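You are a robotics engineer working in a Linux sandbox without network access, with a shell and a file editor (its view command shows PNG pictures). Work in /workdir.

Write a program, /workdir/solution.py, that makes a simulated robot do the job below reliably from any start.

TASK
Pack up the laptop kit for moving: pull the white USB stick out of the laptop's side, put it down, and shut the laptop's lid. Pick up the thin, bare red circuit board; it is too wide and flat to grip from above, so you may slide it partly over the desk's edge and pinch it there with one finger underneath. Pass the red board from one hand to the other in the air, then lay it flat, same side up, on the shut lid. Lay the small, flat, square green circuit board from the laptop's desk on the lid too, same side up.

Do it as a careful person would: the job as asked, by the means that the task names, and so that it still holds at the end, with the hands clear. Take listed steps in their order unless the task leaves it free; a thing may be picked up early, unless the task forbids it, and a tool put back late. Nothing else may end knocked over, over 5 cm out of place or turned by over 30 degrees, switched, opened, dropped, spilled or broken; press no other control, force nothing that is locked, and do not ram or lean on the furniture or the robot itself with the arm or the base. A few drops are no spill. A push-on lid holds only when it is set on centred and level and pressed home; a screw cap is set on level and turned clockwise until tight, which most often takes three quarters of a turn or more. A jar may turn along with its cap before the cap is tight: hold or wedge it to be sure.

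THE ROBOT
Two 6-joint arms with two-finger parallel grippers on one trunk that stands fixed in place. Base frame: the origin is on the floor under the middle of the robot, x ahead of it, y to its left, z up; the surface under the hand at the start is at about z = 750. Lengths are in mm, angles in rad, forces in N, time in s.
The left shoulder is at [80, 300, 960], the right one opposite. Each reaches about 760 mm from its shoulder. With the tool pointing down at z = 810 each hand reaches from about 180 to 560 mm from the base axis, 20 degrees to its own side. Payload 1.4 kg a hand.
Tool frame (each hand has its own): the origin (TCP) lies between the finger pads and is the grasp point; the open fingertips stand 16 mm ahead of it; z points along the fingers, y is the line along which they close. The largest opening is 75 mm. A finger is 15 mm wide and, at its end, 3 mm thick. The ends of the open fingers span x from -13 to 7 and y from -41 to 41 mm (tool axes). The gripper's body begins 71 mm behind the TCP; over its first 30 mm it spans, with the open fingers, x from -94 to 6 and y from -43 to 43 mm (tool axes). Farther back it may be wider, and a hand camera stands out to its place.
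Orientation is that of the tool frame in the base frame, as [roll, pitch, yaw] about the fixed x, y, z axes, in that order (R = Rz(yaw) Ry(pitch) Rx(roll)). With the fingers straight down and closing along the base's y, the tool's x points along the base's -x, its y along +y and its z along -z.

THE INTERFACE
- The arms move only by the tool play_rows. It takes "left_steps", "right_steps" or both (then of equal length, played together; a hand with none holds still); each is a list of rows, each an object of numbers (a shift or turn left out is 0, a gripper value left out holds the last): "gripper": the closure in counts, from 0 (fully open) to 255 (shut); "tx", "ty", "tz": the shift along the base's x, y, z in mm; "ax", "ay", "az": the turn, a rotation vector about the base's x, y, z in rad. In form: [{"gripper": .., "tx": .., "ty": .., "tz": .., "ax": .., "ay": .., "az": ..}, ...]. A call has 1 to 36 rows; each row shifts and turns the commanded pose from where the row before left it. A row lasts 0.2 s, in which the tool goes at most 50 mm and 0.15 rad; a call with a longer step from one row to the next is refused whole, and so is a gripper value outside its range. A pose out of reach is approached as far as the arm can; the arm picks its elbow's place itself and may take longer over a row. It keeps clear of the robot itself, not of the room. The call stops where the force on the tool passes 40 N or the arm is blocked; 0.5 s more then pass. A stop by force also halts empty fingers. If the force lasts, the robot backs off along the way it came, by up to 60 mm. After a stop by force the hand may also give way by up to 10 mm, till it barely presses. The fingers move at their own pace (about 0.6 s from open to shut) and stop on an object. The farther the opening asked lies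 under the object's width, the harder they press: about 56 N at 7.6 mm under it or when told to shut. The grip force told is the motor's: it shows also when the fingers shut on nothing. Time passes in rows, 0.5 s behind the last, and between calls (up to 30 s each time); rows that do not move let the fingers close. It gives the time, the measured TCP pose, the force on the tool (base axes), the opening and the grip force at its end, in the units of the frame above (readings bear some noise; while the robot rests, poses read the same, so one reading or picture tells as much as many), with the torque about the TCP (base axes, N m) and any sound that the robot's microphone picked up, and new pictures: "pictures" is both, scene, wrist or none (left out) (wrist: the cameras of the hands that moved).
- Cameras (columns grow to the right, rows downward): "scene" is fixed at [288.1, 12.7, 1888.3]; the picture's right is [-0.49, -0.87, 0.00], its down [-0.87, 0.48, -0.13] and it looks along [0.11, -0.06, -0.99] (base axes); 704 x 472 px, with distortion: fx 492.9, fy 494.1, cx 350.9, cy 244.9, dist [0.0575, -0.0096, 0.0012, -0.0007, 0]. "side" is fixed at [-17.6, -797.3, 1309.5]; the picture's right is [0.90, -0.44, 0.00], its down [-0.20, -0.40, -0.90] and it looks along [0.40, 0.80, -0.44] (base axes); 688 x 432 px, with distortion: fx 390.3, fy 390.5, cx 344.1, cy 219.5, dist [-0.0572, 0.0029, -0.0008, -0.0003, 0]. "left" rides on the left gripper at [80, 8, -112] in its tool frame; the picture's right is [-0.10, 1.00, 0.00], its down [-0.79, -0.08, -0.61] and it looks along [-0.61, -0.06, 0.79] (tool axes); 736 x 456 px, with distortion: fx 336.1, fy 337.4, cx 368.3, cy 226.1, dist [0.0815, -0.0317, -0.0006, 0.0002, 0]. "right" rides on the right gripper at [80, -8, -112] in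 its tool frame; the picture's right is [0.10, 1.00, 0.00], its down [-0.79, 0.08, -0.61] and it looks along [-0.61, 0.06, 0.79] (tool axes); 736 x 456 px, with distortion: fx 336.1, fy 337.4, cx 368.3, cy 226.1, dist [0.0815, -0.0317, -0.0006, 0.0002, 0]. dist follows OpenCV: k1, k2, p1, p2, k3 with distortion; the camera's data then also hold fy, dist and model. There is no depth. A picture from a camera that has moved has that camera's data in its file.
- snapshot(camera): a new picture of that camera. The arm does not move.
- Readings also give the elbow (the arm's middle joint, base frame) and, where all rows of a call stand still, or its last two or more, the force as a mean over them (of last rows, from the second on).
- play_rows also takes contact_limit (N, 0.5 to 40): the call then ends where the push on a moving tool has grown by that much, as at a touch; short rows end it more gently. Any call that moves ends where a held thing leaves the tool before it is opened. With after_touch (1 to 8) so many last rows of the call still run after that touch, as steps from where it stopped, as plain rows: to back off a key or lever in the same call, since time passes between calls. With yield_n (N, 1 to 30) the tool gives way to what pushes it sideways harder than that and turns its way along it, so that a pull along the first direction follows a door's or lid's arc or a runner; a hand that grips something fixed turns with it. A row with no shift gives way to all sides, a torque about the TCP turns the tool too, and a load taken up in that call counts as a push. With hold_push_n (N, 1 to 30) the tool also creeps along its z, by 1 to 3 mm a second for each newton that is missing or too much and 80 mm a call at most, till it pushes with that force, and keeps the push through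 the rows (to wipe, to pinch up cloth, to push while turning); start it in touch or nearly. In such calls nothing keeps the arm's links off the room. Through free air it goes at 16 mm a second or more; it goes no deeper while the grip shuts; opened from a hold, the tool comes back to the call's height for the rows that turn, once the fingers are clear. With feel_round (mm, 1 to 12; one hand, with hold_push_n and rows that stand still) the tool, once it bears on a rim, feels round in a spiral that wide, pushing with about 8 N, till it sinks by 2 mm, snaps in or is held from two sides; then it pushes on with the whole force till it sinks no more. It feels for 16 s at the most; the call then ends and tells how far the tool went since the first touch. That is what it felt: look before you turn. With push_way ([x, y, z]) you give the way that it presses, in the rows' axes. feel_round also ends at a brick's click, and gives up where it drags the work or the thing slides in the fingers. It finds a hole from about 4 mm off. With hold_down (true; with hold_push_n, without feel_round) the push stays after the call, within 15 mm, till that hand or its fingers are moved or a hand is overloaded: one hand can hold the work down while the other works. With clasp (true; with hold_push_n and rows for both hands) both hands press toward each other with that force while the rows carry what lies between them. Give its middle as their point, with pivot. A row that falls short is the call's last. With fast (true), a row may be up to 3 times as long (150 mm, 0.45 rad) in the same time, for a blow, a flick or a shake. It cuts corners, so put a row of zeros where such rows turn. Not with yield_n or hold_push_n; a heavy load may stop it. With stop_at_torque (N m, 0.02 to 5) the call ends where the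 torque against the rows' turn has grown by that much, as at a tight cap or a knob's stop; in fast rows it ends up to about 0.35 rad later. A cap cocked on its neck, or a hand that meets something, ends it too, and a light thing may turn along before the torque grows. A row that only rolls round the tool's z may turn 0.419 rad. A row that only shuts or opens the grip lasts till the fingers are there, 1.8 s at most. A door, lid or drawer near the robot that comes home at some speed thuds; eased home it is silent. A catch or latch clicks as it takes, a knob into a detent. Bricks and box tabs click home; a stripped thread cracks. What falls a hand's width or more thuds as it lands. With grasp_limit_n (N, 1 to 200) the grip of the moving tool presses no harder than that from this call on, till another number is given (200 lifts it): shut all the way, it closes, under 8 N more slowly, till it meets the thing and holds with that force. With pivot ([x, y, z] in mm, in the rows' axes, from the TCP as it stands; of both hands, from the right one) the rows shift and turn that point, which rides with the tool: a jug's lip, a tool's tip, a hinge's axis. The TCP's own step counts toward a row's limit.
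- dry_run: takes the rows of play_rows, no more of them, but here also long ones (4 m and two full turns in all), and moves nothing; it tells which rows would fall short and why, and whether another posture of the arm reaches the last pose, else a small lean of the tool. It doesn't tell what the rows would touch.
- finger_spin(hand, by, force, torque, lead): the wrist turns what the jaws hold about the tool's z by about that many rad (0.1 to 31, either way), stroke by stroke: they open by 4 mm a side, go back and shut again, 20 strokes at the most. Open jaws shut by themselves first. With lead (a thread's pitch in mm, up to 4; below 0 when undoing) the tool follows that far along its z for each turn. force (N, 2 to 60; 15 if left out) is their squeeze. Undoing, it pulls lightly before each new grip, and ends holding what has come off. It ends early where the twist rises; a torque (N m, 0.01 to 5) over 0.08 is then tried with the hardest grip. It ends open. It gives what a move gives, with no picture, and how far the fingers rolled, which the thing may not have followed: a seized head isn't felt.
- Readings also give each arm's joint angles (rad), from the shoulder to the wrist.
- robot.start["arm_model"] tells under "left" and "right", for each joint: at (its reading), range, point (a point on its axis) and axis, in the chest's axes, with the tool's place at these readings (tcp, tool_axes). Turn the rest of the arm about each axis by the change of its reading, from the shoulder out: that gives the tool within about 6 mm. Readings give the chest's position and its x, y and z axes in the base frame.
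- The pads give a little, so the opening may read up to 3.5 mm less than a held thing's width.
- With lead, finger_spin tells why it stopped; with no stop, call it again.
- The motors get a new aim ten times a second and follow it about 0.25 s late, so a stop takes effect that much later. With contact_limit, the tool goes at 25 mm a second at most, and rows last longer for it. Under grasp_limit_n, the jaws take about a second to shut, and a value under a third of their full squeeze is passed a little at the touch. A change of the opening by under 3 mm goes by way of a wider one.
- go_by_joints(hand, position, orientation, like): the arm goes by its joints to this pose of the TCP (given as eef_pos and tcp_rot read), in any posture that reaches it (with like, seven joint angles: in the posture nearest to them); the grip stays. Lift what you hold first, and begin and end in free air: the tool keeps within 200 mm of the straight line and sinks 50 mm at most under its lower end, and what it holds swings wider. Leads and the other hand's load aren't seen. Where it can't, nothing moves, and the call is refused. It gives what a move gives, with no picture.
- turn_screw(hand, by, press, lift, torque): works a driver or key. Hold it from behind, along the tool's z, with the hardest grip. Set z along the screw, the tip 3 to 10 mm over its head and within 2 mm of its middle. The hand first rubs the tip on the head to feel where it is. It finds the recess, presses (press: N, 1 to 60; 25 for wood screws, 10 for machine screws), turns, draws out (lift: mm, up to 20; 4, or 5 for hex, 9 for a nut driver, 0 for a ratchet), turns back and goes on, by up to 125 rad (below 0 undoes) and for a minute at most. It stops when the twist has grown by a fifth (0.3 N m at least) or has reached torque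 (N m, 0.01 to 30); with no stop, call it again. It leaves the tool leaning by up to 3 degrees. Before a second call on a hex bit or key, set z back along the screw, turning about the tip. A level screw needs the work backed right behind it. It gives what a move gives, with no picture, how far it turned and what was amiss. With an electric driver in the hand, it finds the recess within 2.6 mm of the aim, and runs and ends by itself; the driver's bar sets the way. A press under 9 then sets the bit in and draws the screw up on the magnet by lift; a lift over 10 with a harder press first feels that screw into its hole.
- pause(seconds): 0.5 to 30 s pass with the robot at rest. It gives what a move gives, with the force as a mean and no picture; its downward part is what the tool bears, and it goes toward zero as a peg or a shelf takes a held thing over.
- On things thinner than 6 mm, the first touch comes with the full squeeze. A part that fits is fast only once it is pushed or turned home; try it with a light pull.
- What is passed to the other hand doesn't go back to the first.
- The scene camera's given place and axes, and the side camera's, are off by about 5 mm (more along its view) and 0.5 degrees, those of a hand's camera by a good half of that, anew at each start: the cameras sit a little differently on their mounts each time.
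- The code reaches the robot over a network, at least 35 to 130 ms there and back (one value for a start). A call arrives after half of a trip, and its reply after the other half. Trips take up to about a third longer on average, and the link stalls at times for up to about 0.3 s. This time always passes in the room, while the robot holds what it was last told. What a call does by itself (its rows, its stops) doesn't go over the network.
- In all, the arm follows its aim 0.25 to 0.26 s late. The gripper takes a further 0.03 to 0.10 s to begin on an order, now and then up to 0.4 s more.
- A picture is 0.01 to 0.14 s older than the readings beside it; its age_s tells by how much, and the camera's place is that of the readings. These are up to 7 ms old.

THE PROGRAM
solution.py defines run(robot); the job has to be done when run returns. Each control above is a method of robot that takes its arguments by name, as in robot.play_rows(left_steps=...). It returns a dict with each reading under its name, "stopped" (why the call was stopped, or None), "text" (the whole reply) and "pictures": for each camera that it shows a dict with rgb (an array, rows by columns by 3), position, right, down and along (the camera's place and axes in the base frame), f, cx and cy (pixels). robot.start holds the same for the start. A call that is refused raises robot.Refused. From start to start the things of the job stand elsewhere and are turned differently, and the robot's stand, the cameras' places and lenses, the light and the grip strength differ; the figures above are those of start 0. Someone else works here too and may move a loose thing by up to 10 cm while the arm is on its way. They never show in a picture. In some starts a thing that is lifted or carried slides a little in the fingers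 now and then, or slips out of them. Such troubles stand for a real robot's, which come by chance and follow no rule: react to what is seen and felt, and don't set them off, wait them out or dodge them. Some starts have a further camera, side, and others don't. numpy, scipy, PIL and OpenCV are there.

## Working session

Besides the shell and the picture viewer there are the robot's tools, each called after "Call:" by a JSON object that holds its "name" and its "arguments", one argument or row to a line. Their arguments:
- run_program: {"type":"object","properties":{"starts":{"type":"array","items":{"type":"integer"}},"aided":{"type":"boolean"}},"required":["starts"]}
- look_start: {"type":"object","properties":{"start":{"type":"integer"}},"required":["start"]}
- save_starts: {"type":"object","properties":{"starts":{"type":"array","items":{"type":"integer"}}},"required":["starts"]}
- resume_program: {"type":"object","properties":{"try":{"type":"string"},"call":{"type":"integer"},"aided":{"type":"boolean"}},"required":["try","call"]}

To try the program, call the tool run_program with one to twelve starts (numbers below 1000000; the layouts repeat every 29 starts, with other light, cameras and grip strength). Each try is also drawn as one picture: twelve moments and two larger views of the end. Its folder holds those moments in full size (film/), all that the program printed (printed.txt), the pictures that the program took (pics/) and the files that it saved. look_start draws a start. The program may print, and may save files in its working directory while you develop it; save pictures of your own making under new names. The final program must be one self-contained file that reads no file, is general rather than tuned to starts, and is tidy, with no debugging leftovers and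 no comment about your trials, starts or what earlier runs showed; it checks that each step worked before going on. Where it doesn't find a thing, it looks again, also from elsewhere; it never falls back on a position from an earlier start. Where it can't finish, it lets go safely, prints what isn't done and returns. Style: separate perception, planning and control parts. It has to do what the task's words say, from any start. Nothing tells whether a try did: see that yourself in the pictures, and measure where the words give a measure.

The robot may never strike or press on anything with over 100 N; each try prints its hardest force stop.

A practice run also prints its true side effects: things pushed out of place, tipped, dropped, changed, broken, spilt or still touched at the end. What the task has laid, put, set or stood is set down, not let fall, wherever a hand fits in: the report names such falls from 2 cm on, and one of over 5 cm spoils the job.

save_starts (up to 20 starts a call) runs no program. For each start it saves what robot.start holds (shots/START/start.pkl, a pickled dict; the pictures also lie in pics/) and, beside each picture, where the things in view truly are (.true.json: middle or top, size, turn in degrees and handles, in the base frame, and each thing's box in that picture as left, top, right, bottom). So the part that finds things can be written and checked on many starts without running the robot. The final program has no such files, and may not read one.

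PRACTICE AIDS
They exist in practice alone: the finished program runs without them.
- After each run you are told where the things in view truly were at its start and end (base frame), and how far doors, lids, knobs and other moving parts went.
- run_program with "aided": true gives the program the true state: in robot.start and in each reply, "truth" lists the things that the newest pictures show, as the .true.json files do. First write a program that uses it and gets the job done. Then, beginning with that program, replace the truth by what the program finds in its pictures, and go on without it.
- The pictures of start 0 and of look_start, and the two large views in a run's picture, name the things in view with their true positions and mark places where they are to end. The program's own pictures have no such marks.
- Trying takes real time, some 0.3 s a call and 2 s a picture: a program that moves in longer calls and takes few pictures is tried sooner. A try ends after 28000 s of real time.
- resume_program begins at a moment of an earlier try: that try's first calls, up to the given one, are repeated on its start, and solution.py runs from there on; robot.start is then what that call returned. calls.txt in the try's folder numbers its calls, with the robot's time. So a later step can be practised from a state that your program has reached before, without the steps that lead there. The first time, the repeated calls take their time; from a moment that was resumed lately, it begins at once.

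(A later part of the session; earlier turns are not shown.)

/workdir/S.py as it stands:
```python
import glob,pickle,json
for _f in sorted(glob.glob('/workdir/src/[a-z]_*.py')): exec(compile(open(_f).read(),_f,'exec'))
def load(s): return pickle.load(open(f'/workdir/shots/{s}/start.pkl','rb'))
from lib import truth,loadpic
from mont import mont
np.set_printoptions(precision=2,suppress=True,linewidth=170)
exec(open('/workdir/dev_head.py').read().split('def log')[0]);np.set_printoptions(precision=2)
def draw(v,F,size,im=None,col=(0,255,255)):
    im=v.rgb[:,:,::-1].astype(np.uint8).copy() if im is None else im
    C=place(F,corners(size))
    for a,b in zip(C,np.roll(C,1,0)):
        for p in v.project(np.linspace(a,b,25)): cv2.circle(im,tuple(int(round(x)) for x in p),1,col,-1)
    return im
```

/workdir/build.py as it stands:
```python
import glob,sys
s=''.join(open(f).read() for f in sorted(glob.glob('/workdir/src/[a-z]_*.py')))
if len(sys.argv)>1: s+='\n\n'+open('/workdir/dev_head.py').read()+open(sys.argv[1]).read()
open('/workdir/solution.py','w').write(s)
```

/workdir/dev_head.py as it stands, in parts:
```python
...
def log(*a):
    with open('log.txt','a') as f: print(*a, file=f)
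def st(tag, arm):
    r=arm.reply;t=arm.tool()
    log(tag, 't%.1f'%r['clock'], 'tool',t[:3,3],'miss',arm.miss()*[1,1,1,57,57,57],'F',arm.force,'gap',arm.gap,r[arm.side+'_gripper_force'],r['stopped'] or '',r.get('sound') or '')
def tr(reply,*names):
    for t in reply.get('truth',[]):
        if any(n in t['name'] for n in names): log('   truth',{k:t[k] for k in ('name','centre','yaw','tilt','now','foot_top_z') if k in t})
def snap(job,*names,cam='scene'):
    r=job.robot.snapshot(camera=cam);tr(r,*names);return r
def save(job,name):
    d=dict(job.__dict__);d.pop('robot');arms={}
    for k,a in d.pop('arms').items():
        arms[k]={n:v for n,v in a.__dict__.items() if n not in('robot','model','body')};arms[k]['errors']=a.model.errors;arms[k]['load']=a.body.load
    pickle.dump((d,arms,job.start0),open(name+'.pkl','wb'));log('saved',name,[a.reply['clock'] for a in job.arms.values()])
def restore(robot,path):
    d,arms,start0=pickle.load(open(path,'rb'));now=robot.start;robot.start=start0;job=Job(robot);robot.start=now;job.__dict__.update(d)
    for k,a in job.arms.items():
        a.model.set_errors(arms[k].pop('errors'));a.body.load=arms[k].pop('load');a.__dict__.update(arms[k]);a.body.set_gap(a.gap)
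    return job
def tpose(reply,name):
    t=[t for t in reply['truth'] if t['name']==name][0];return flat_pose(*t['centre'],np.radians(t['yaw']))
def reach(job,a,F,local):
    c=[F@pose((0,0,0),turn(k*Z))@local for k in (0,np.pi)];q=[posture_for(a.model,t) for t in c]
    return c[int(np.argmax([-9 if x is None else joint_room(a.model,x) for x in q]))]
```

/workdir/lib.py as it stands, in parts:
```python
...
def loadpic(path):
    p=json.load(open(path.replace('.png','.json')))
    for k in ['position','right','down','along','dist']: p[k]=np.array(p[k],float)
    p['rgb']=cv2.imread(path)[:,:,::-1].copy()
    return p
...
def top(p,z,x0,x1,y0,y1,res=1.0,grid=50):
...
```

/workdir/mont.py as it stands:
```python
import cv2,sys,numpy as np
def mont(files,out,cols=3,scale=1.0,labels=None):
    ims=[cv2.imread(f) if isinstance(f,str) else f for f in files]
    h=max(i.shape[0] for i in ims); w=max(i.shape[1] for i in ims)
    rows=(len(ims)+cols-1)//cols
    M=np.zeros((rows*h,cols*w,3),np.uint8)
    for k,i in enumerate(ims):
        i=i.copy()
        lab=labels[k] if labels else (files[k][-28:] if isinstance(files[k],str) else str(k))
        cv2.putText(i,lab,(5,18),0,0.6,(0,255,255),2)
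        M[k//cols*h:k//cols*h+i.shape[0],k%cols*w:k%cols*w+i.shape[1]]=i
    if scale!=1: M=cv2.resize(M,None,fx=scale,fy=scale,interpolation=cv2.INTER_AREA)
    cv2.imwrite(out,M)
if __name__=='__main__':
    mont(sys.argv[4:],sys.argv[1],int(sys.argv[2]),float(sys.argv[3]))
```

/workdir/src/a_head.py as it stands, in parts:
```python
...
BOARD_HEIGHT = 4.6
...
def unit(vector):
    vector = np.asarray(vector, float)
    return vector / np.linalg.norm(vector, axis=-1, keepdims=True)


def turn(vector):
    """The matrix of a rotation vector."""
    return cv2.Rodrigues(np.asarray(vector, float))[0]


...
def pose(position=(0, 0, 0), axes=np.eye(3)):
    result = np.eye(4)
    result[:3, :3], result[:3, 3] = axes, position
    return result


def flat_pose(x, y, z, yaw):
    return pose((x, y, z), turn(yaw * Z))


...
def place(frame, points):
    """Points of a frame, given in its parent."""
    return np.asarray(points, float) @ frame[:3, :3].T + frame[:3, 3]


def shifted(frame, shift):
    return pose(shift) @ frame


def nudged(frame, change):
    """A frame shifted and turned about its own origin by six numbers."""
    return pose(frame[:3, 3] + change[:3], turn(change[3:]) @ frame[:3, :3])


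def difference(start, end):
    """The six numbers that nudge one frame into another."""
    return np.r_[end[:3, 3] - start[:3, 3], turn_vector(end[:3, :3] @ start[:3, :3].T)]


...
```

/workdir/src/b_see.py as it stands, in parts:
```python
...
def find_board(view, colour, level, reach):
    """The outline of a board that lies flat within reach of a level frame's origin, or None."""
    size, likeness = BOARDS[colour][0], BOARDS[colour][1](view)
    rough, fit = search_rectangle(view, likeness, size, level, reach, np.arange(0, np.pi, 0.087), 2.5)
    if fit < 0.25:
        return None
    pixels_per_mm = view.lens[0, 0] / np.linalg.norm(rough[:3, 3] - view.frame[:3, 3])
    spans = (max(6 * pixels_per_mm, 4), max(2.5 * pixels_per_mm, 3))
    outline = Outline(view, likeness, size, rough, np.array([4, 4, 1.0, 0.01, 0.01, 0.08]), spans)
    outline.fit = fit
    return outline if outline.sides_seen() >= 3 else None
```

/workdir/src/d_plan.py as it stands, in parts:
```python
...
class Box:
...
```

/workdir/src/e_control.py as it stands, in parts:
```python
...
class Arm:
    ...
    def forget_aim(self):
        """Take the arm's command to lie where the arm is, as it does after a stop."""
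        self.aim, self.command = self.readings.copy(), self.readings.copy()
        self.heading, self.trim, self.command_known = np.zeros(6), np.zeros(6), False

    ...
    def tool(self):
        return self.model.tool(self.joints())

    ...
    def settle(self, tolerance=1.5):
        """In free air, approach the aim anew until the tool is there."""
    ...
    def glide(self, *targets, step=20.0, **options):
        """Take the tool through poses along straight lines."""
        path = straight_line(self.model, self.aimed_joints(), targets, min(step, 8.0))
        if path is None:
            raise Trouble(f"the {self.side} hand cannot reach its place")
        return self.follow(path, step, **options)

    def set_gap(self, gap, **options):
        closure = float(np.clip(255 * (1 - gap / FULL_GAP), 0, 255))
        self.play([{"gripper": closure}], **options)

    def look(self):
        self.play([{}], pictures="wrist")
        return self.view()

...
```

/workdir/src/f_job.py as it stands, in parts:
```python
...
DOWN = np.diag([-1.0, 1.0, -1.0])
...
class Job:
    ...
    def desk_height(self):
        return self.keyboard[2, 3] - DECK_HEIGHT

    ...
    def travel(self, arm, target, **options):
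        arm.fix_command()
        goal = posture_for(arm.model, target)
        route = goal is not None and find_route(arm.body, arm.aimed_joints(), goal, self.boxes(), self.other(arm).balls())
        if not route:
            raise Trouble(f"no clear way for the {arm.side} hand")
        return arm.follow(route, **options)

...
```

```bash
cd /workdir && sed -i 's/np.array(\[4, 4, 1.0, 0.01, 0.01, 0.08\])/np.array([4, 4, 0.15, 0.002, 0.002, 0.08])/' src/b_see.py && cat > x5.py <<'EOF'
def about(F,point,vec):
    p=place(F,point);return pose(p)@pose((0,0,0),turn(F[:3,:3]@np.array(vec,float)))@pose(-p)@F
def axes(head,dip):
    z=np.array([np.cos(head)*np.cos(dip),np.sin(head)*np.cos(dip),-np.sin(dip)]);x=np.array([np.sin(head),-np.cos(head),0])
    return np.array([x,np.cross(z,x),z]).T
def run(robot):
    job=restore(robot,'/workdir/runs/007_start0/lid.pkl');a=job.arms['right'];K=job.keyboard;zt=job.desk_height()+BOARD_HEIGHT
    for b in job.arms.values(): b.forget_aim()
    r=snap(job,'board');R=tpose(r,'bare circuit board');G=tpose(r,'control board');R[2,3]=G[2,3]=zt
    L=pose((0,0,15.2-BOARD_HEIGHT),DOWN)
    job.travel(a,shifted(reach(job,a,G,L),30*Z));G=find_board(a.look(),'green',flat_pose(*G[:3,3],0),(30,30)).frame
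    g=reach(job,a,G,L);a.glide(shifted(g,-1*Z),step=8);st('down',a);a.set_gap(0,grasp_limit_n=25);st('grip',a)
    a.glide(shifted(g,25*Z));st('lift',a);a.look();tr(a.reply,'control')
    g[:2,3]=(420,-390);a.glide(shifted(g,25*Z),shifted(g,-1*Z),step=12);a.set_gap(75);a.glide(shifted(g,40*Z));snap(job,'control',cam='side')
    job.travel(a,shifted(reach(job,a,R,L),20*Z));R=find_board(a.look(),'red',flat_pose(*R[:3,3],0),(30,30)).frame
    g=reach(job,a,R,L);tip=(0,37.5,15.2)
    def stage(out,roll,up): return shifted(about(g@pose((0,out-2.5,0)),tip,(roll,0,0)),up*Z)
    log('far tip',place(stage(8,.16,0),(0,-37.5,15.2)),place(stage(8,.16,0),tip))
    a.glide(stage(8,.16,12));a.settle();a.glide(stage(8,.16,0),step=6);st('low',a);a.look();tr(a.reply,'bare')
    a.glide(stage(-4,.16,0),step=4);st('pushed',a);a.look();tr(a.reply,'bare')
    a.glide(stage(-6,0,-1),step=5);st('level',a);a.look();tr(a.reply,'bare')
    a.set_gap(0,grasp_limit_n=25);st('grip',a);g=a.tool()
    a.glide(shifted(g,25*Z));st('lift',a);a.look();tr(a.reply,'bare');save(job,'lifted')
    a.glide(g);st('back',a)
    e=pose((265+15,-415,g[2,3]+.5),DOWN)
    a.glide(nudged(g,np.r_[difference(g,e)[:2]*.5,.5,difference(g,e)[3:]]),e,step=10);st('slid',a);snap(job,'bare',cam='side')
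    a.set_gap(75);a.glide(shifted(e,30*Z),step=8);v=a.look();tr(a.reply,'bare');o=find_board(v,'red',flat_pose(280,-415,zt,0),(30,30));log(o.frame)
    job.R=o.frame;save(job,'edge')
EOF
python3 build.py x5.py
```

```text
(no output)
```

Call:
{"name": "resume_program", "arguments": {
  "try": "007_start0",
  "call": 82,
  "aided": true
}}

```text
start 0: the program ran to its end; ended at 192 s after 31 calls; force stops 0; side effects: none; picture: runs/009_start0/film.png
truly, at the start (base frame, mm): white usb stick middle [486.0, 249.0, 761.0], turned 3.0 degrees; laptop lid middle [661.0, 48.0, 890.0], turned to 109.0 degrees (shut 0.0, open 109.0); bare circuit board middle [373.0, -271.0, 753.0], turned -64.0 degrees; laptop middle [494.0, 27.0, 761.0], turned 3.0 degrees; control board middle [359.0, -404.0, 755.0], turned 150.0 degrees; mouse receiver middle [448.0, 228.0, 761.0], turned 3.0 degrees; phone lead middle [383.0, 391.0, 758.0]; programmer lead middle [540.0, -266.0, 753.0]; laptop charging plug middle [571.0, 234.0, 761.0], turned 3.0 degrees; upload key middle [574.0, 201.0, 773.0], slid to -0.0 (shut 0.0, open 1.0); phone lead plug middle [549.0, 475.0, 843.0], turned -28.0 degrees; mouse middle [590.0, -385.0, 769.0], turned 0.0 degrees; phone charger middle [549.0, 475.0, 806.0], turned -28.0 degrees; phone lead connector middle [625.0, 298.0, 753.0], turned -59.0 degrees; mouse wheel middle [621.0, -385.0, 773.0], turned to 0.0 degrees (shut 0.0, open 360.0); plain power strip middle [592.0, 451.0, 764.0], turned -28.0 degrees
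truly, at the end (base frame, mm): white usb stick middle [486.0, 286.0, 754.0], turned 5.0 degrees; laptop lid middle [495.0, 38.0, 779.0], turned to -0.0 degrees (shut 0.0, open 109.0); bare circuit board middle [278.0, -414.0, 753.0], turned 0.0 degrees; laptop middle [494.0, 27.0, 761.0], turned 3.0 degrees; control board middle [422.0, -391.0, 755.0], turned 150.0 degrees; phone lead middle [383.0, 391.0, 758.0]; mouse receiver middle [448.0, 228.0, 761.0], turned 3.0 degrees; phone lead plug middle [549.0, 475.0, 843.0], turned -28.0 degrees; phone charger middle [549.0, 475.0, 806.0], turned -28.0 degrees; laptop charging plug middle [571.0, 234.0, 761.0], turned 3.0 degrees; programmer lead middle [540.0, -266.0, 753.0]; mouse middle [590.0, -385.0, 769.0], turned 0.0 degrees; plain power strip middle [592.0, 451.0, 764.0], turned -28.0 degrees; phone lead connector middle [625.0, 298.0, 753.0], turned -59.0 degrees; laptop charging lead middle [671.0, 336.0, 770.0]; laptop mains plug middle [669.0, 414.0, 803.0], turned -28.0 degrees
truly, parts that move: laptop lid turns from 0 (shut) to 109 (open) degrees: 109 at the start, -0 to 109 on the way, -0 at the end; upload key slides from 0 (shut) to 1 (open) mm: -0 at the start, -0 to -0 on the way, -0 at the end; mouse wheel turns from 0 (shut) to 360 (open) degrees: 0 at the start, 0 to 0 on the way, 0 at the end
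```

```bash
cd /workdir && cat runs/009_start0/log.txt | cut -c1-200; cat runs/009_start0/printed.txt | tail; python3 mont.py v/a.png 2 0.8 $(ls runs/009_start0/pics/*right.png | tail -6)
```

```text
   truth {'name': 'bare circuit board', 'centre': [373.0, -271.0, 753.0], 'yaw': -64.0, 'tilt': 0, 'foot_top_z': [750.0, 756.0]}
   truth {'name': 'control board', 'centre': [359.0, -404.0, 755.0], 'yaw': 150.0, 'tilt': 0, 'foot_top_z': [750.0, 760.0]}
down t150.3 tool [ 356.3 -404.8  766.5] miss [ 1.4 -0.6 -1.4 -0.2 -0.3 -0.2] F [1.9 0.4 4.2] gap 75.1 0.0  
grip t152.7 tool [ 355.8 -405.9  766.1] miss [ 1.9  0.5 -1.   0.2 -0.4 -0.2] F [-1.2  1.   2.9] gap 43.3 20.5  
lift t154.1 tool [ 358.4 -405.   790.3] miss [-0.6 -0.4  0.8 -0.1 -0.  -0.3] F [ 3.3 -0.3 -4.3] gap 43.3 22.5  
   truth {'name': 'control board', 'centre': [360.0, -406.0, 778.0], 'yaw': 150.0, 'tilt': 1, 'foot_top_z': [773.0, 783.0]}
   truth {'name': 'control board', 'centre': [422.0, -391.0, 755.0], 'yaw': 150.0, 'tilt': 0, 'foot_top_z': [750.0, 760.0]}
far tip [ 346.2 -284.3  762.9] [ 412.5 -251.5  751. ]
low t166.3 tool [ 381.1 -267.6  772.8] miss [ 0.3  0.9 -0.8 -0.   0.   0.1] F [ 0.1 -1.2  1.6] gap 74.7 0.0  
   truth {'name': 'bare circuit board', 'centre': [373.0, -271.0, 753.0], 'yaw': -64.0, 'tilt': 0, 'foot_top_z': [750.0, 756.0]}
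pushed t168.9 tool [ 376.4 -270.7  772.2] miss [-5.8 -1.4 -0.2 -0.1  1.1  0.1] F [ 3.9  0.3 -0.4] gap 74.7 0.1  
   truth {'name': 'bare circuit board', 'centre': [373.0, -271.0, 753.0], 'yaw': -64.0, 'tilt': 0, 'foot_top_z': [750.0, 756.0]}
level t172.7 tool [ 367.3 -274.3  767.1] miss [-1.   0.  -1.9 -0.2  0.2  0.1] F [3.2 1.  0. ] gap 74.7 0.0  
   truth {'name': 'bare circuit board', 'centre': [369.0, -273.0, 753.0], 'yaw': -63.0, 'tilt': 0, 'foot_top_z': [750.0, 756.0]}
grip t174.7 tool [ 366.7 -273.7  767.1] miss [-0.4 -0.6 -1.9 -0.2  0.1 -0.1] F [1.7 0.2 0.3] gap 69.4 20.3  
lift t176.1 tool [ 366.4 -274.3  791.2] miss [ 0.3  0.6  0.9 -0.  -0.4  0.1] F [ 0.  -0.5 -4.8] gap 69.4 20.5  
   truth {'name': 'bare circuit board', 'centre': [366.0, -274.0, 777.0], 'yaw': -64.0, 'tilt': 0, 'foot_top_z': [774.0, 780.0]}
saved lifted [144.5, 176.8]
back t178.3 tool [ 363.8 -274.1  767.3] miss [ 2.8  0.5 -0.2 -0.  -0.   0.1] F [0.3 0.2 1.3] gap 69.4 20.3  
slid t188.1 tool [ 277.  -415.7  768.5] miss [ 3.   0.7 -0.9  0.  -0.4  0.4] F [ 2.9  0.3 -2.2] gap 69.4 20.7  
   truth {'name': 'bare circuit board', 'centre': [278.0, -414.0, 754.0], 'yaw': 0.0, 'tilt': 0, 'foot_top_z': [751.0, 757.0]}
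   truth {'name': 'bare circuit board', 'centre': [278.0, -414.0, 753.0], 'yaw': 0.0, 'tilt': 0, 'foot_top_z': [750.0, 756.0]}
[[   1.     0.     0.   278.4]
 [  -0.     1.     0.  -414.9]
 [  -0.    -0.     1.   755.8]
 [   0.     0.     0.     1. ]]
saved edge [144.5, 191.9]
```

View /workdir/v/a.png

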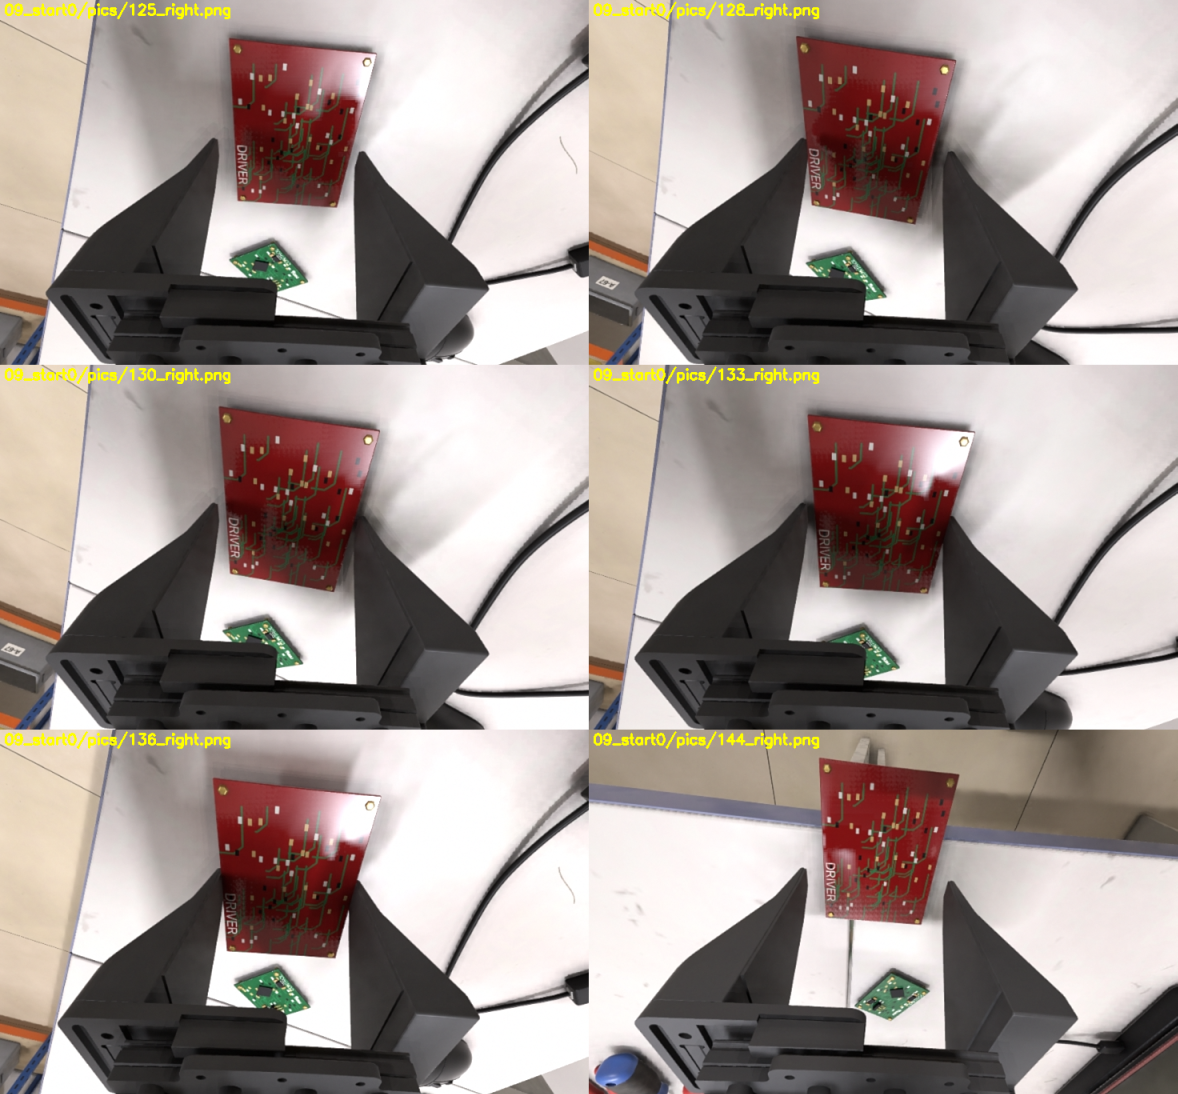

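```bash
cd /workdir && sed -n '1,4p' x5.py | head -2 >> dev_head.py && sed -n '3,5p' x5.py >> dev_head.py && tail -6 dev_head.py && tail -1 runs/009_start0/calls.txt && cat > x6.py <<'EOF'
def run(robot):
    job=restore(robot,'/workdir/runs/009_start0/edge.pkl');a=job.arms['right'];l=job.arms['left'];K=job.keyboard;R=job.R
    job.boxes0=job.boxes
    job.boxes=lambda:[Box((265,-1200,700),(1200,1200,job.desk_height())) if k==2 else b for k,b in enumerate(job.boxes0())]
    dip=np.radians(20);A=axes(np.radians(82),dip);g=pose((246,R[1,3]-25,R[2,3]-2.3),A);back=unit(A[:,2]*[1,1,0])
    a.set_gap(40)
    job.travel(a,shifted(g,-45*Y));st('pre',a);a.settle();log(a.readings*100);a.look();snap(job,'bare',cam='side')
    a.glide(g,step=10);st('in',a);a.look();snap(job,'bare',cam='side')
    a.glide(shifted(g,4*Z),step=10);a.set_gap(0,grasp_limit_n=30);st('grip',a);a.look();snap(job,'bare',cam='side')
    a.glide(shifted(g,30*Z),shifted(g,(50,0,45)),step=12);st('lift',a);a.look();snap(job,'bare',cam='side');save(job,'pinched')
EOF
python3 build.py x6.py
```

```text
    return c[int(np.argmax([-9 if x is None else joint_room(a.model,x) for x in q]))]
def about(F,point,vec):
    p=place(F,point);return pose(p)@pose((0,0,0),turn(F[:3,:3]@np.array(vec,float)))@pose(-p)@F
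def axes(head,dip):
    z=np.array([np.cos(head)*np.cos(dip),np.sin(head)*np.cos(dip),-np.sin(dip)]);x=np.array([np.sin(head),-np.cos(head),0])
    return np.array([x,np.cross(z,x),z]).T
113 191.9 s play_rows
```

Call:
{"name": "resume_program", "arguments": {
  "try": "009_start0",
  "call": 113,
  "aided": true
}}

```text
start 0: the program crashed; ended at 194 s after 1 calls; force stops 0; side effects: none; picture: runs/010_start0/film.png
truly, at the start (base frame, mm): white usb stick middle [486.0, 249.0, 761.0], turned 3.0 degrees; laptop lid middle [661.0, 48.0, 890.0], turned to 109.0 degrees (shut 0.0, open 109.0); bare circuit board middle [373.0, -271.0, 753.0], turned -64.0 degrees; laptop middle [494.0, 27.0, 761.0], turned 3.0 degrees; control board middle [359.0, -404.0, 755.0], turned 150.0 degrees; mouse receiver middle [448.0, 228.0, 761.0], turned 3.0 degrees; phone lead middle [383.0, 391.0, 758.0]; programmer lead middle [540.0, -266.0, 753.0]; laptop charging plug middle [571.0, 234.0, 761.0], turned 3.0 degrees; upload key middle [574.0, 201.0, 773.0], slid to -0.0 (shut 0.0, open 1.0); phone lead plug middle [549.0, 475.0, 843.0], turned -28.0 degrees; mouse middle [590.0, -385.0, 769.0], turned 0.0 degrees; phone charger middle [549.0, 475.0, 806.0], turned -28.0 degrees; phone lead connector middle [625.0, 298.0, 753.0], turned -59.0 degrees; mouse wheel middle [621.0, -385.0, 773.0], turned to 0.0 degrees (shut 0.0, open 360.0); plain power strip middle [592.0, 451.0, 764.0], turned -28.0 degrees
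truly, at the end (base frame, mm): white usb stick middle [486.0, 286.0, 754.0], turned 5.0 degrees; laptop lid middle [495.0, 38.0, 779.0], turned to -0.0 degrees (shut 0.0, open 109.0); bare circuit board middle [280.0, -415.0, 753.0], turned 0.0 degrees; laptop middle [494.0, 27.0, 761.0], turned 3.0 degrees; control board middle [421.0, -391.0, 755.0], turned 150.0 degrees; phone lead middle [383.0, 391.0, 758.0]; mouse receiver middle [448.0, 228.0, 761.0], turned 3.0 degrees; phone lead plug middle [549.0, 475.0, 843.0], turned -28.0 degrees; phone charger middle [549.0, 475.0, 806.0], turned -28.0 degrees; laptop charging plug middle [571.0, 234.0, 761.0], turned 3.0 degrees; programmer lead middle [540.0, -266.0, 753.0]; mouse middle [590.0, -385.0, 769.0], turned 0.0 degrees; plain power strip middle [592.0, 451.0, 764.0], turned -28.0 degrees; phone lead connector middle [625.0, 298.0, 753.0], turned -59.0 degrees; laptop charging lead middle [671.0, 336.0, 770.0]; laptop mains plug middle [669.0, 414.0, 803.0], turned -28.0 degrees
truly, parts that move: laptop lid turns from 0 (shut) to 109 (open) degrees: 109 at the start, -0 to 109 on the way, -0 at the end; upload key slides from 0 (shut) to 1 (open) mm: -0 at the start, -0 to -0 on the way, -0 at the end; mouse wheel turns from 0 (shut) to 360 (open) degrees: 0 at the start, 0 to 0 on the way, 0 at the end
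Traceback (most recent call last):
  File "solution.py", line 918, in run
    job.travel(a,shifted(g,-45*Y));st('pre',a);a.settle();log(a.readings*100);a.look();snap(job,'bare',cam='side')
    ~~~~~~~~~~^^^^^^^^^^^^^^^^^^^^
  File "solution.py", line 823, in travel
    raise Trouble(f"no clear way for the {arm.side} hand")
<run_path>.Trouble: no clear way for the right hand
```

```bash
cd /workdir && cat runs/010_start0/log.txt | cut -c1-200; cat runs/010_start0/printed.txt | tail; python3 mont.py v/a.png 2 0.8 $(ls runs/010_start0/pics/*.png | tail -8);tail -1 runs/010_start0/calls.txt
```

```text
  File "<frozen runpy>", line 203, in _run_module_as_main
  File "<frozen runpy>", line 88, in _run_code
  File "solution.py", line 918, in run
    job.travel(a,shifted(g,-45*Y));st('pre',a);a.settle();log(a.readings*100);a.look();snap(job,'bare',cam='side')
    ~~~~~~~~~~^^^^^^^^^^^^^^^^^^^^
  File "solution.py", line 823, in travel
    raise Trouble(f"no clear way for the {arm.side} hand")
<run_path>.Trouble: no clear way for the right hand
114 194.0 s play_rowscat: runs/010_start0/log.txt: No such file or directory
```

View /workdir/v/a.png

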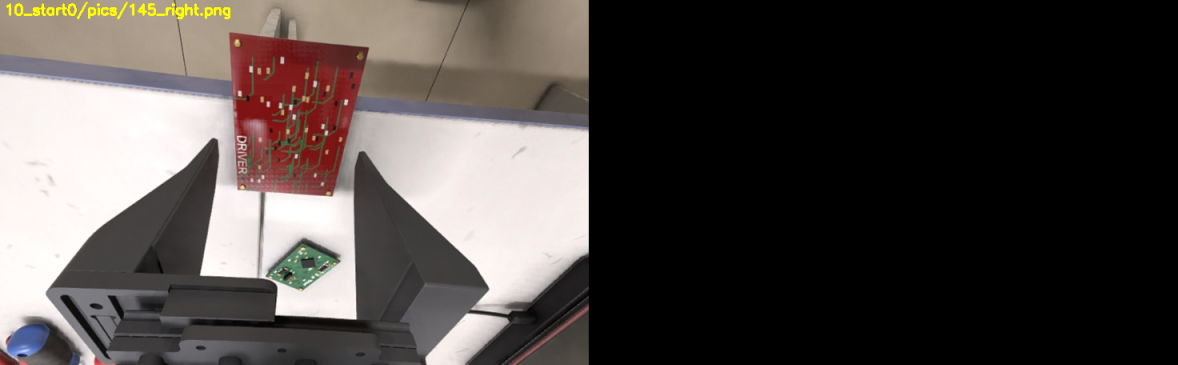

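```bash
cd /workdir && cat > dry.py <<'EOF'
"""Runs an experiment against an ideal robot, to find planning errors before a real try."""
import sys,pickle,numpy as np,os
os.chdir('/tmp');open('log.txt','w').close()
ns={};exec(compile(open('/workdir/solution.py').read(),'/workdir/solution.py','exec'),ns)
Arm=ns['Arm']
def play(self,rows,**o):
    self.readings=self.aim.copy()
    for r in rows:
        if 'gripper' in r: self.gap=max(75*(1-r['gripper']/255),4);self.body.set_gap(self.gap)
    return True
Arm.play=play;Arm.fix_command=lambda s:None;Arm.look=lambda s:None
ns['snap']=lambda *a,**k:None;ns['save']=lambda *a:None
class R: start=None
try: ns['run'](R())
finally: print(open('log.txt').read())
EOF
sed -i 's/job.travel(a,shifted(g,-45\*Y))/job.travel(a,pose(g[:3,3]-28*Y,axes(np.radians(82),dip+.26)))/; s/dip=np.radians(20)/dip=np.radians(22)/' x6.py && python3 build.py x6.py && python3 dry.py | cut -c1-100
```

```text
pre t191.9 tool [ 246.  -467.9  753.5] miss [0. 0. 0. 0. 0. 0.] F [ 0.4 -0.6 -2.8] gap 40.0 0.1  
[-117.7   96.8  182.7  121.5  114.2  193. ]
in t191.9 tool [ 246.  -439.9  753.5] miss [0. 0. 0. 0. 0. 0.] F [ 0.4 -0.6 -2.8] gap 40.0 0.1  
grip t191.9 tool [ 246.  -439.9  757.5] miss [0. 0. 0. 0. 0. 0.] F [ 0.4 -0.6 -2.8] gap 4 0.1  
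lift t191.9 tool [ 296.  -439.9  798.5] miss [0. 0. 0. 0. 0. 0.] F [ 0.4 -0.6 -2.8] gap 4 0.1  
```

Call:
{"name": "resume_program", "arguments": {
  "try": "009_start0",
  "call": 113,
  "aided": true
}}

```text
start 0: the program crashed; ended at 215 s after 16 calls; force stops 0; side effects: blank board is still touched; blank board doesn't lie flat; picture: runs/011_start0/film.png
truly, at the start (base frame, mm): white usb stick middle [486.0, 249.0, 761.0], turned 3.0 degrees; laptop lid middle [661.0, 48.0, 890.0], turned to 109.0 degrees (shut 0.0, open 109.0); bare circuit board middle [373.0, -271.0, 753.0], turned -64.0 degrees; laptop middle [494.0, 27.0, 761.0], turned 3.0 degrees; control board middle [359.0, -404.0, 755.0], turned 150.0 degrees; mouse receiver middle [448.0, 228.0, 761.0], turned 3.0 degrees; phone lead middle [383.0, 391.0, 758.0]; programmer lead middle [540.0, -266.0, 753.0]; laptop charging plug middle [571.0, 234.0, 761.0], turned 3.0 degrees; upload key middle [574.0, 201.0, 773.0], slid to -0.0 (shut 0.0, open 1.0); phone lead plug middle [549.0, 475.0, 843.0], turned -28.0 degrees; mouse middle [590.0, -385.0, 769.0], turned 0.0 degrees; phone charger middle [549.0, 475.0, 806.0], turned -28.0 degrees; phone lead connector middle [625.0, 298.0, 753.0], turned -59.0 degrees; mouse wheel middle [621.0, -385.0, 773.0], turned to 0.0 degrees (shut 0.0, open 360.0); plain power strip middle [592.0, 451.0, 764.0], turned -28.0 degrees
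truly, at the end (base frame, mm): white usb stick middle [486.0, 286.0, 754.0], turned 5.0 degrees; laptop lid middle [495.0, 38.0, 779.0], turned to -0.0 degrees (shut 0.0, open 109.0); bare circuit board middle [330.0, -419.0, 785.0], turned -3.0 degrees; laptop middle [494.0, 27.0, 761.0], turned 3.0 degrees; control board middle [421.0, -391.0, 755.0], turned 150.0 degrees; phone lead middle [383.0, 391.0, 758.0]; mouse receiver middle [448.0, 228.0, 761.0], turned 3.0 degrees; phone lead plug middle [549.0, 475.0, 843.0], turned -28.0 degrees; phone charger middle [549.0, 475.0, 806.0], turned -28.0 degrees; laptop charging plug middle [571.0, 234.0, 761.0], turned 3.0 degrees; mouse middle [590.0, -385.0, 769.0], turned 0.0 degrees; programmer lead middle [540.0, -266.0, 753.0]; plain power strip middle [592.0, 451.0, 764.0], turned -28.0 degrees; phone lead connector middle [625.0, 298.0, 753.0], turned -59.0 degrees; laptop charging lead middle [671.0, 336.0, 770.0]; laptop mains plug middle [669.0, 414.0, 803.0], turned -28.0 degrees
truly, parts that move: laptop lid turns from 0 (shut) to 109 (open) degrees: 109 at the start, -0 to 109 on the way, -0 at the end; upload key slides from 0 (shut) to 1 (open) mm: -0 at the start, -0 to -0 on the way, -0 at the end; mouse wheel turns from 0 (shut) to 360 (open) degrees: 0 at the start, 0 to 0 on the way, 0 at the end
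Traceback (most recent call last):
  File "solution.py", line 921, in run
    a.glide(shifted(g,30*Z),shifted(g,(50,0,45)),step=12);st('lift',a);a.look();snap(job,'bare',cam='side');save(job,'pinched')
                                                                                                            ~~~~^^^^^^^^^^^^^^^
  File "solution.py", line 896, in save
    pickle.dump((d,arms,job.start0),open(name+'.pkl','wb'));log('saved',name,[a.reply['clock'] for a in job.arms.values()])
    ~~~~~~~~~~~^^^^^^^^^^^^^^^^^^^^^^^^^^^^^^^^^^^^^^^^^^^^
_pickle.PicklingError: Can't pickle <class '<run_path>.Job'>: import of module '<run_path>' failed
```

```bash
cd /workdir && cat runs/011_start0/log.txt | cut -c1-200; cat runs/011_start0/printed.txt | tail; python3 mont.py v/a.png 2 0.8 $(ls runs/011_start0/pics/*.png | tail -8);tail -1 runs/011_start0/calls.txt
```

```text
pre t201.4 tool [ 245.5 -470.6  753.6] miss [ 0.5  2.7 -0.1  0.5  0.2  0.1] F [-2.3  2.7  1.4] gap 39.7 0.1  
[-118.2   96.7  182.7  121.5  114.1  192.9]
   truth {'name': 'bare circuit board', 'centre': [280.0, -415.0, 753.0], 'yaw': 0.0, 'tilt': 0, 'foot_top_z': [750.0, 756.0]}
in t206.5 tool [ 245.9 -442.   753.4] miss [ 0.1  2.1  0.1  0.5 -0.1  0.2] F [-0.8  1.4  2.8] gap 39.7 0.0  
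   truth {'name': 'bare circuit board', 'centre': [280.0, -415.0, 753.0], 'yaw': 0.0, 'tilt': 0, 'foot_top_z': [750.0, 756.0]}
grip t211.3 tool [ 245.6 -433.8  772.9] miss [  0.4  -6.1 -15.4  -3.7   0.2  -0. ] F [-0.4  0.3  1.3] gap 4.9 29.4  
   truth {'name': 'bare circuit board', 'centre': [280.0, -411.0, 764.0], 'yaw': -3.0, 'tilt': 17, 'foot_top_z': [750.0, 777.0]}
lift t214.6 tool [ 296.3 -440.3  797. ] miss [-0.3  0.4  1.5 -0.  -0.1 -0.1] F [-1.4 -0.4 -2.4] gap 4.8 28.5  
   truth {'name': 'bare circuit board', 'centre': [330.0, -419.0, 785.0], 'yaw': -3.0, 'tilt': 21, 'foot_top_z': [769.0, 802.0]}
  File "<frozen runpy>", line 88, in _run_code
  File "solution.py", line 921, in run
    a.glide(shifted(g,30*Z),shifted(g,(50,0,45)),step=12);st('lift',a);a.look();snap(job,'bare',cam='side');save(job,'pinched')
                                                                                                            ~~~~^^^^^^^^^^^^^^^
  File "solution.py", line 896, in save
    pickle.dump((d,arms,job.start0),open(name+'.pkl','wb'));log('saved',name,[a.reply['clock'] for a in job.arms.values()])
    ~~~~~~~~~~~^^^^^^^^^^^^^^^^^^^^^^^^^^^^^^^^^^^^^^^^^^^^
_pickle.PicklingError: Can't pickle <class '<run_path>.Job'>: import of module '<run_path>' failed
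129 215.4 s snapshot
```

View /workdir/v/a.png

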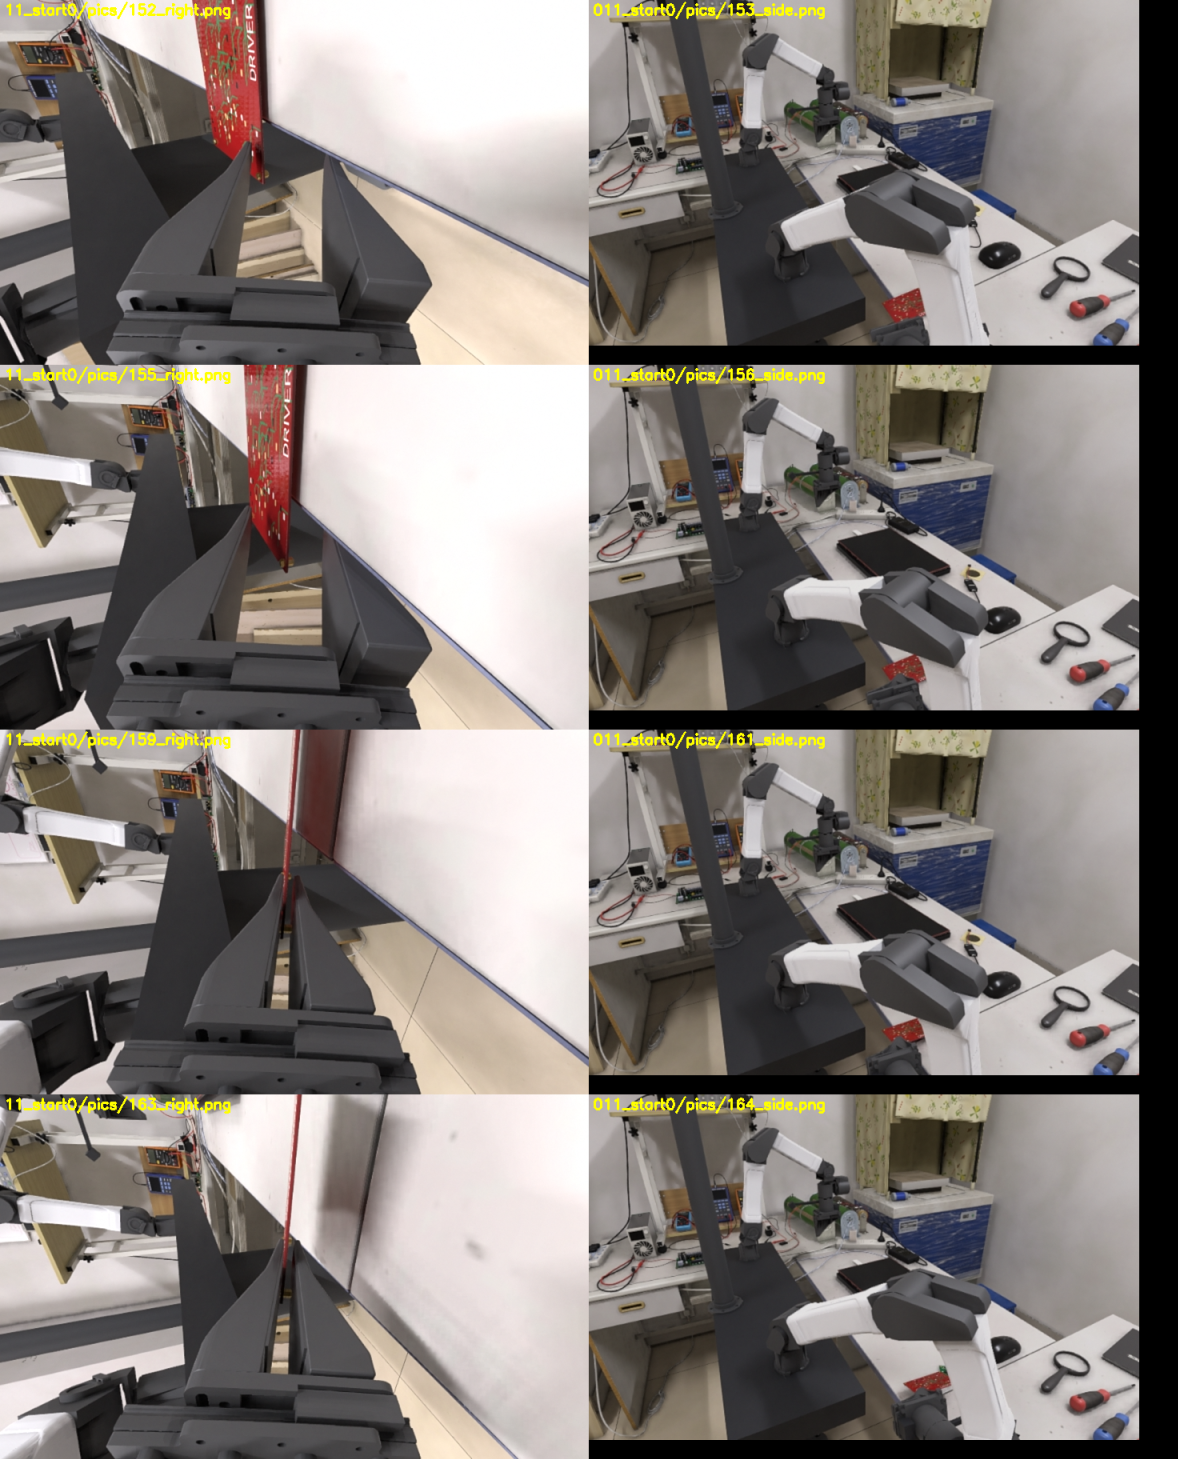

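```bash
cd /workdir && python3 - <<'EOF'
from S import *
from lib import top
L=[cv2.imread(f'runs/005_start{s}/pics/{n}_left.png') for s,n in ((0,'049'),(0,'070'))]+[cv2.imread(f) for f in sorted(glob.glob('runs/005_start2/pics/*left.png'))[-4::3]]
L.append(top(loadpic(sorted(glob.glob('runs/007_start0/pics/*scene.png'))[-1]),750,200,700,-100,600,1.1,100))
L.append(top(load(17)['pictures']['scene'],750,200,700,-100,600,1.1,100))
mont(L,'v/a.png',2,.85)
EOF
```

```text
(no output)
```

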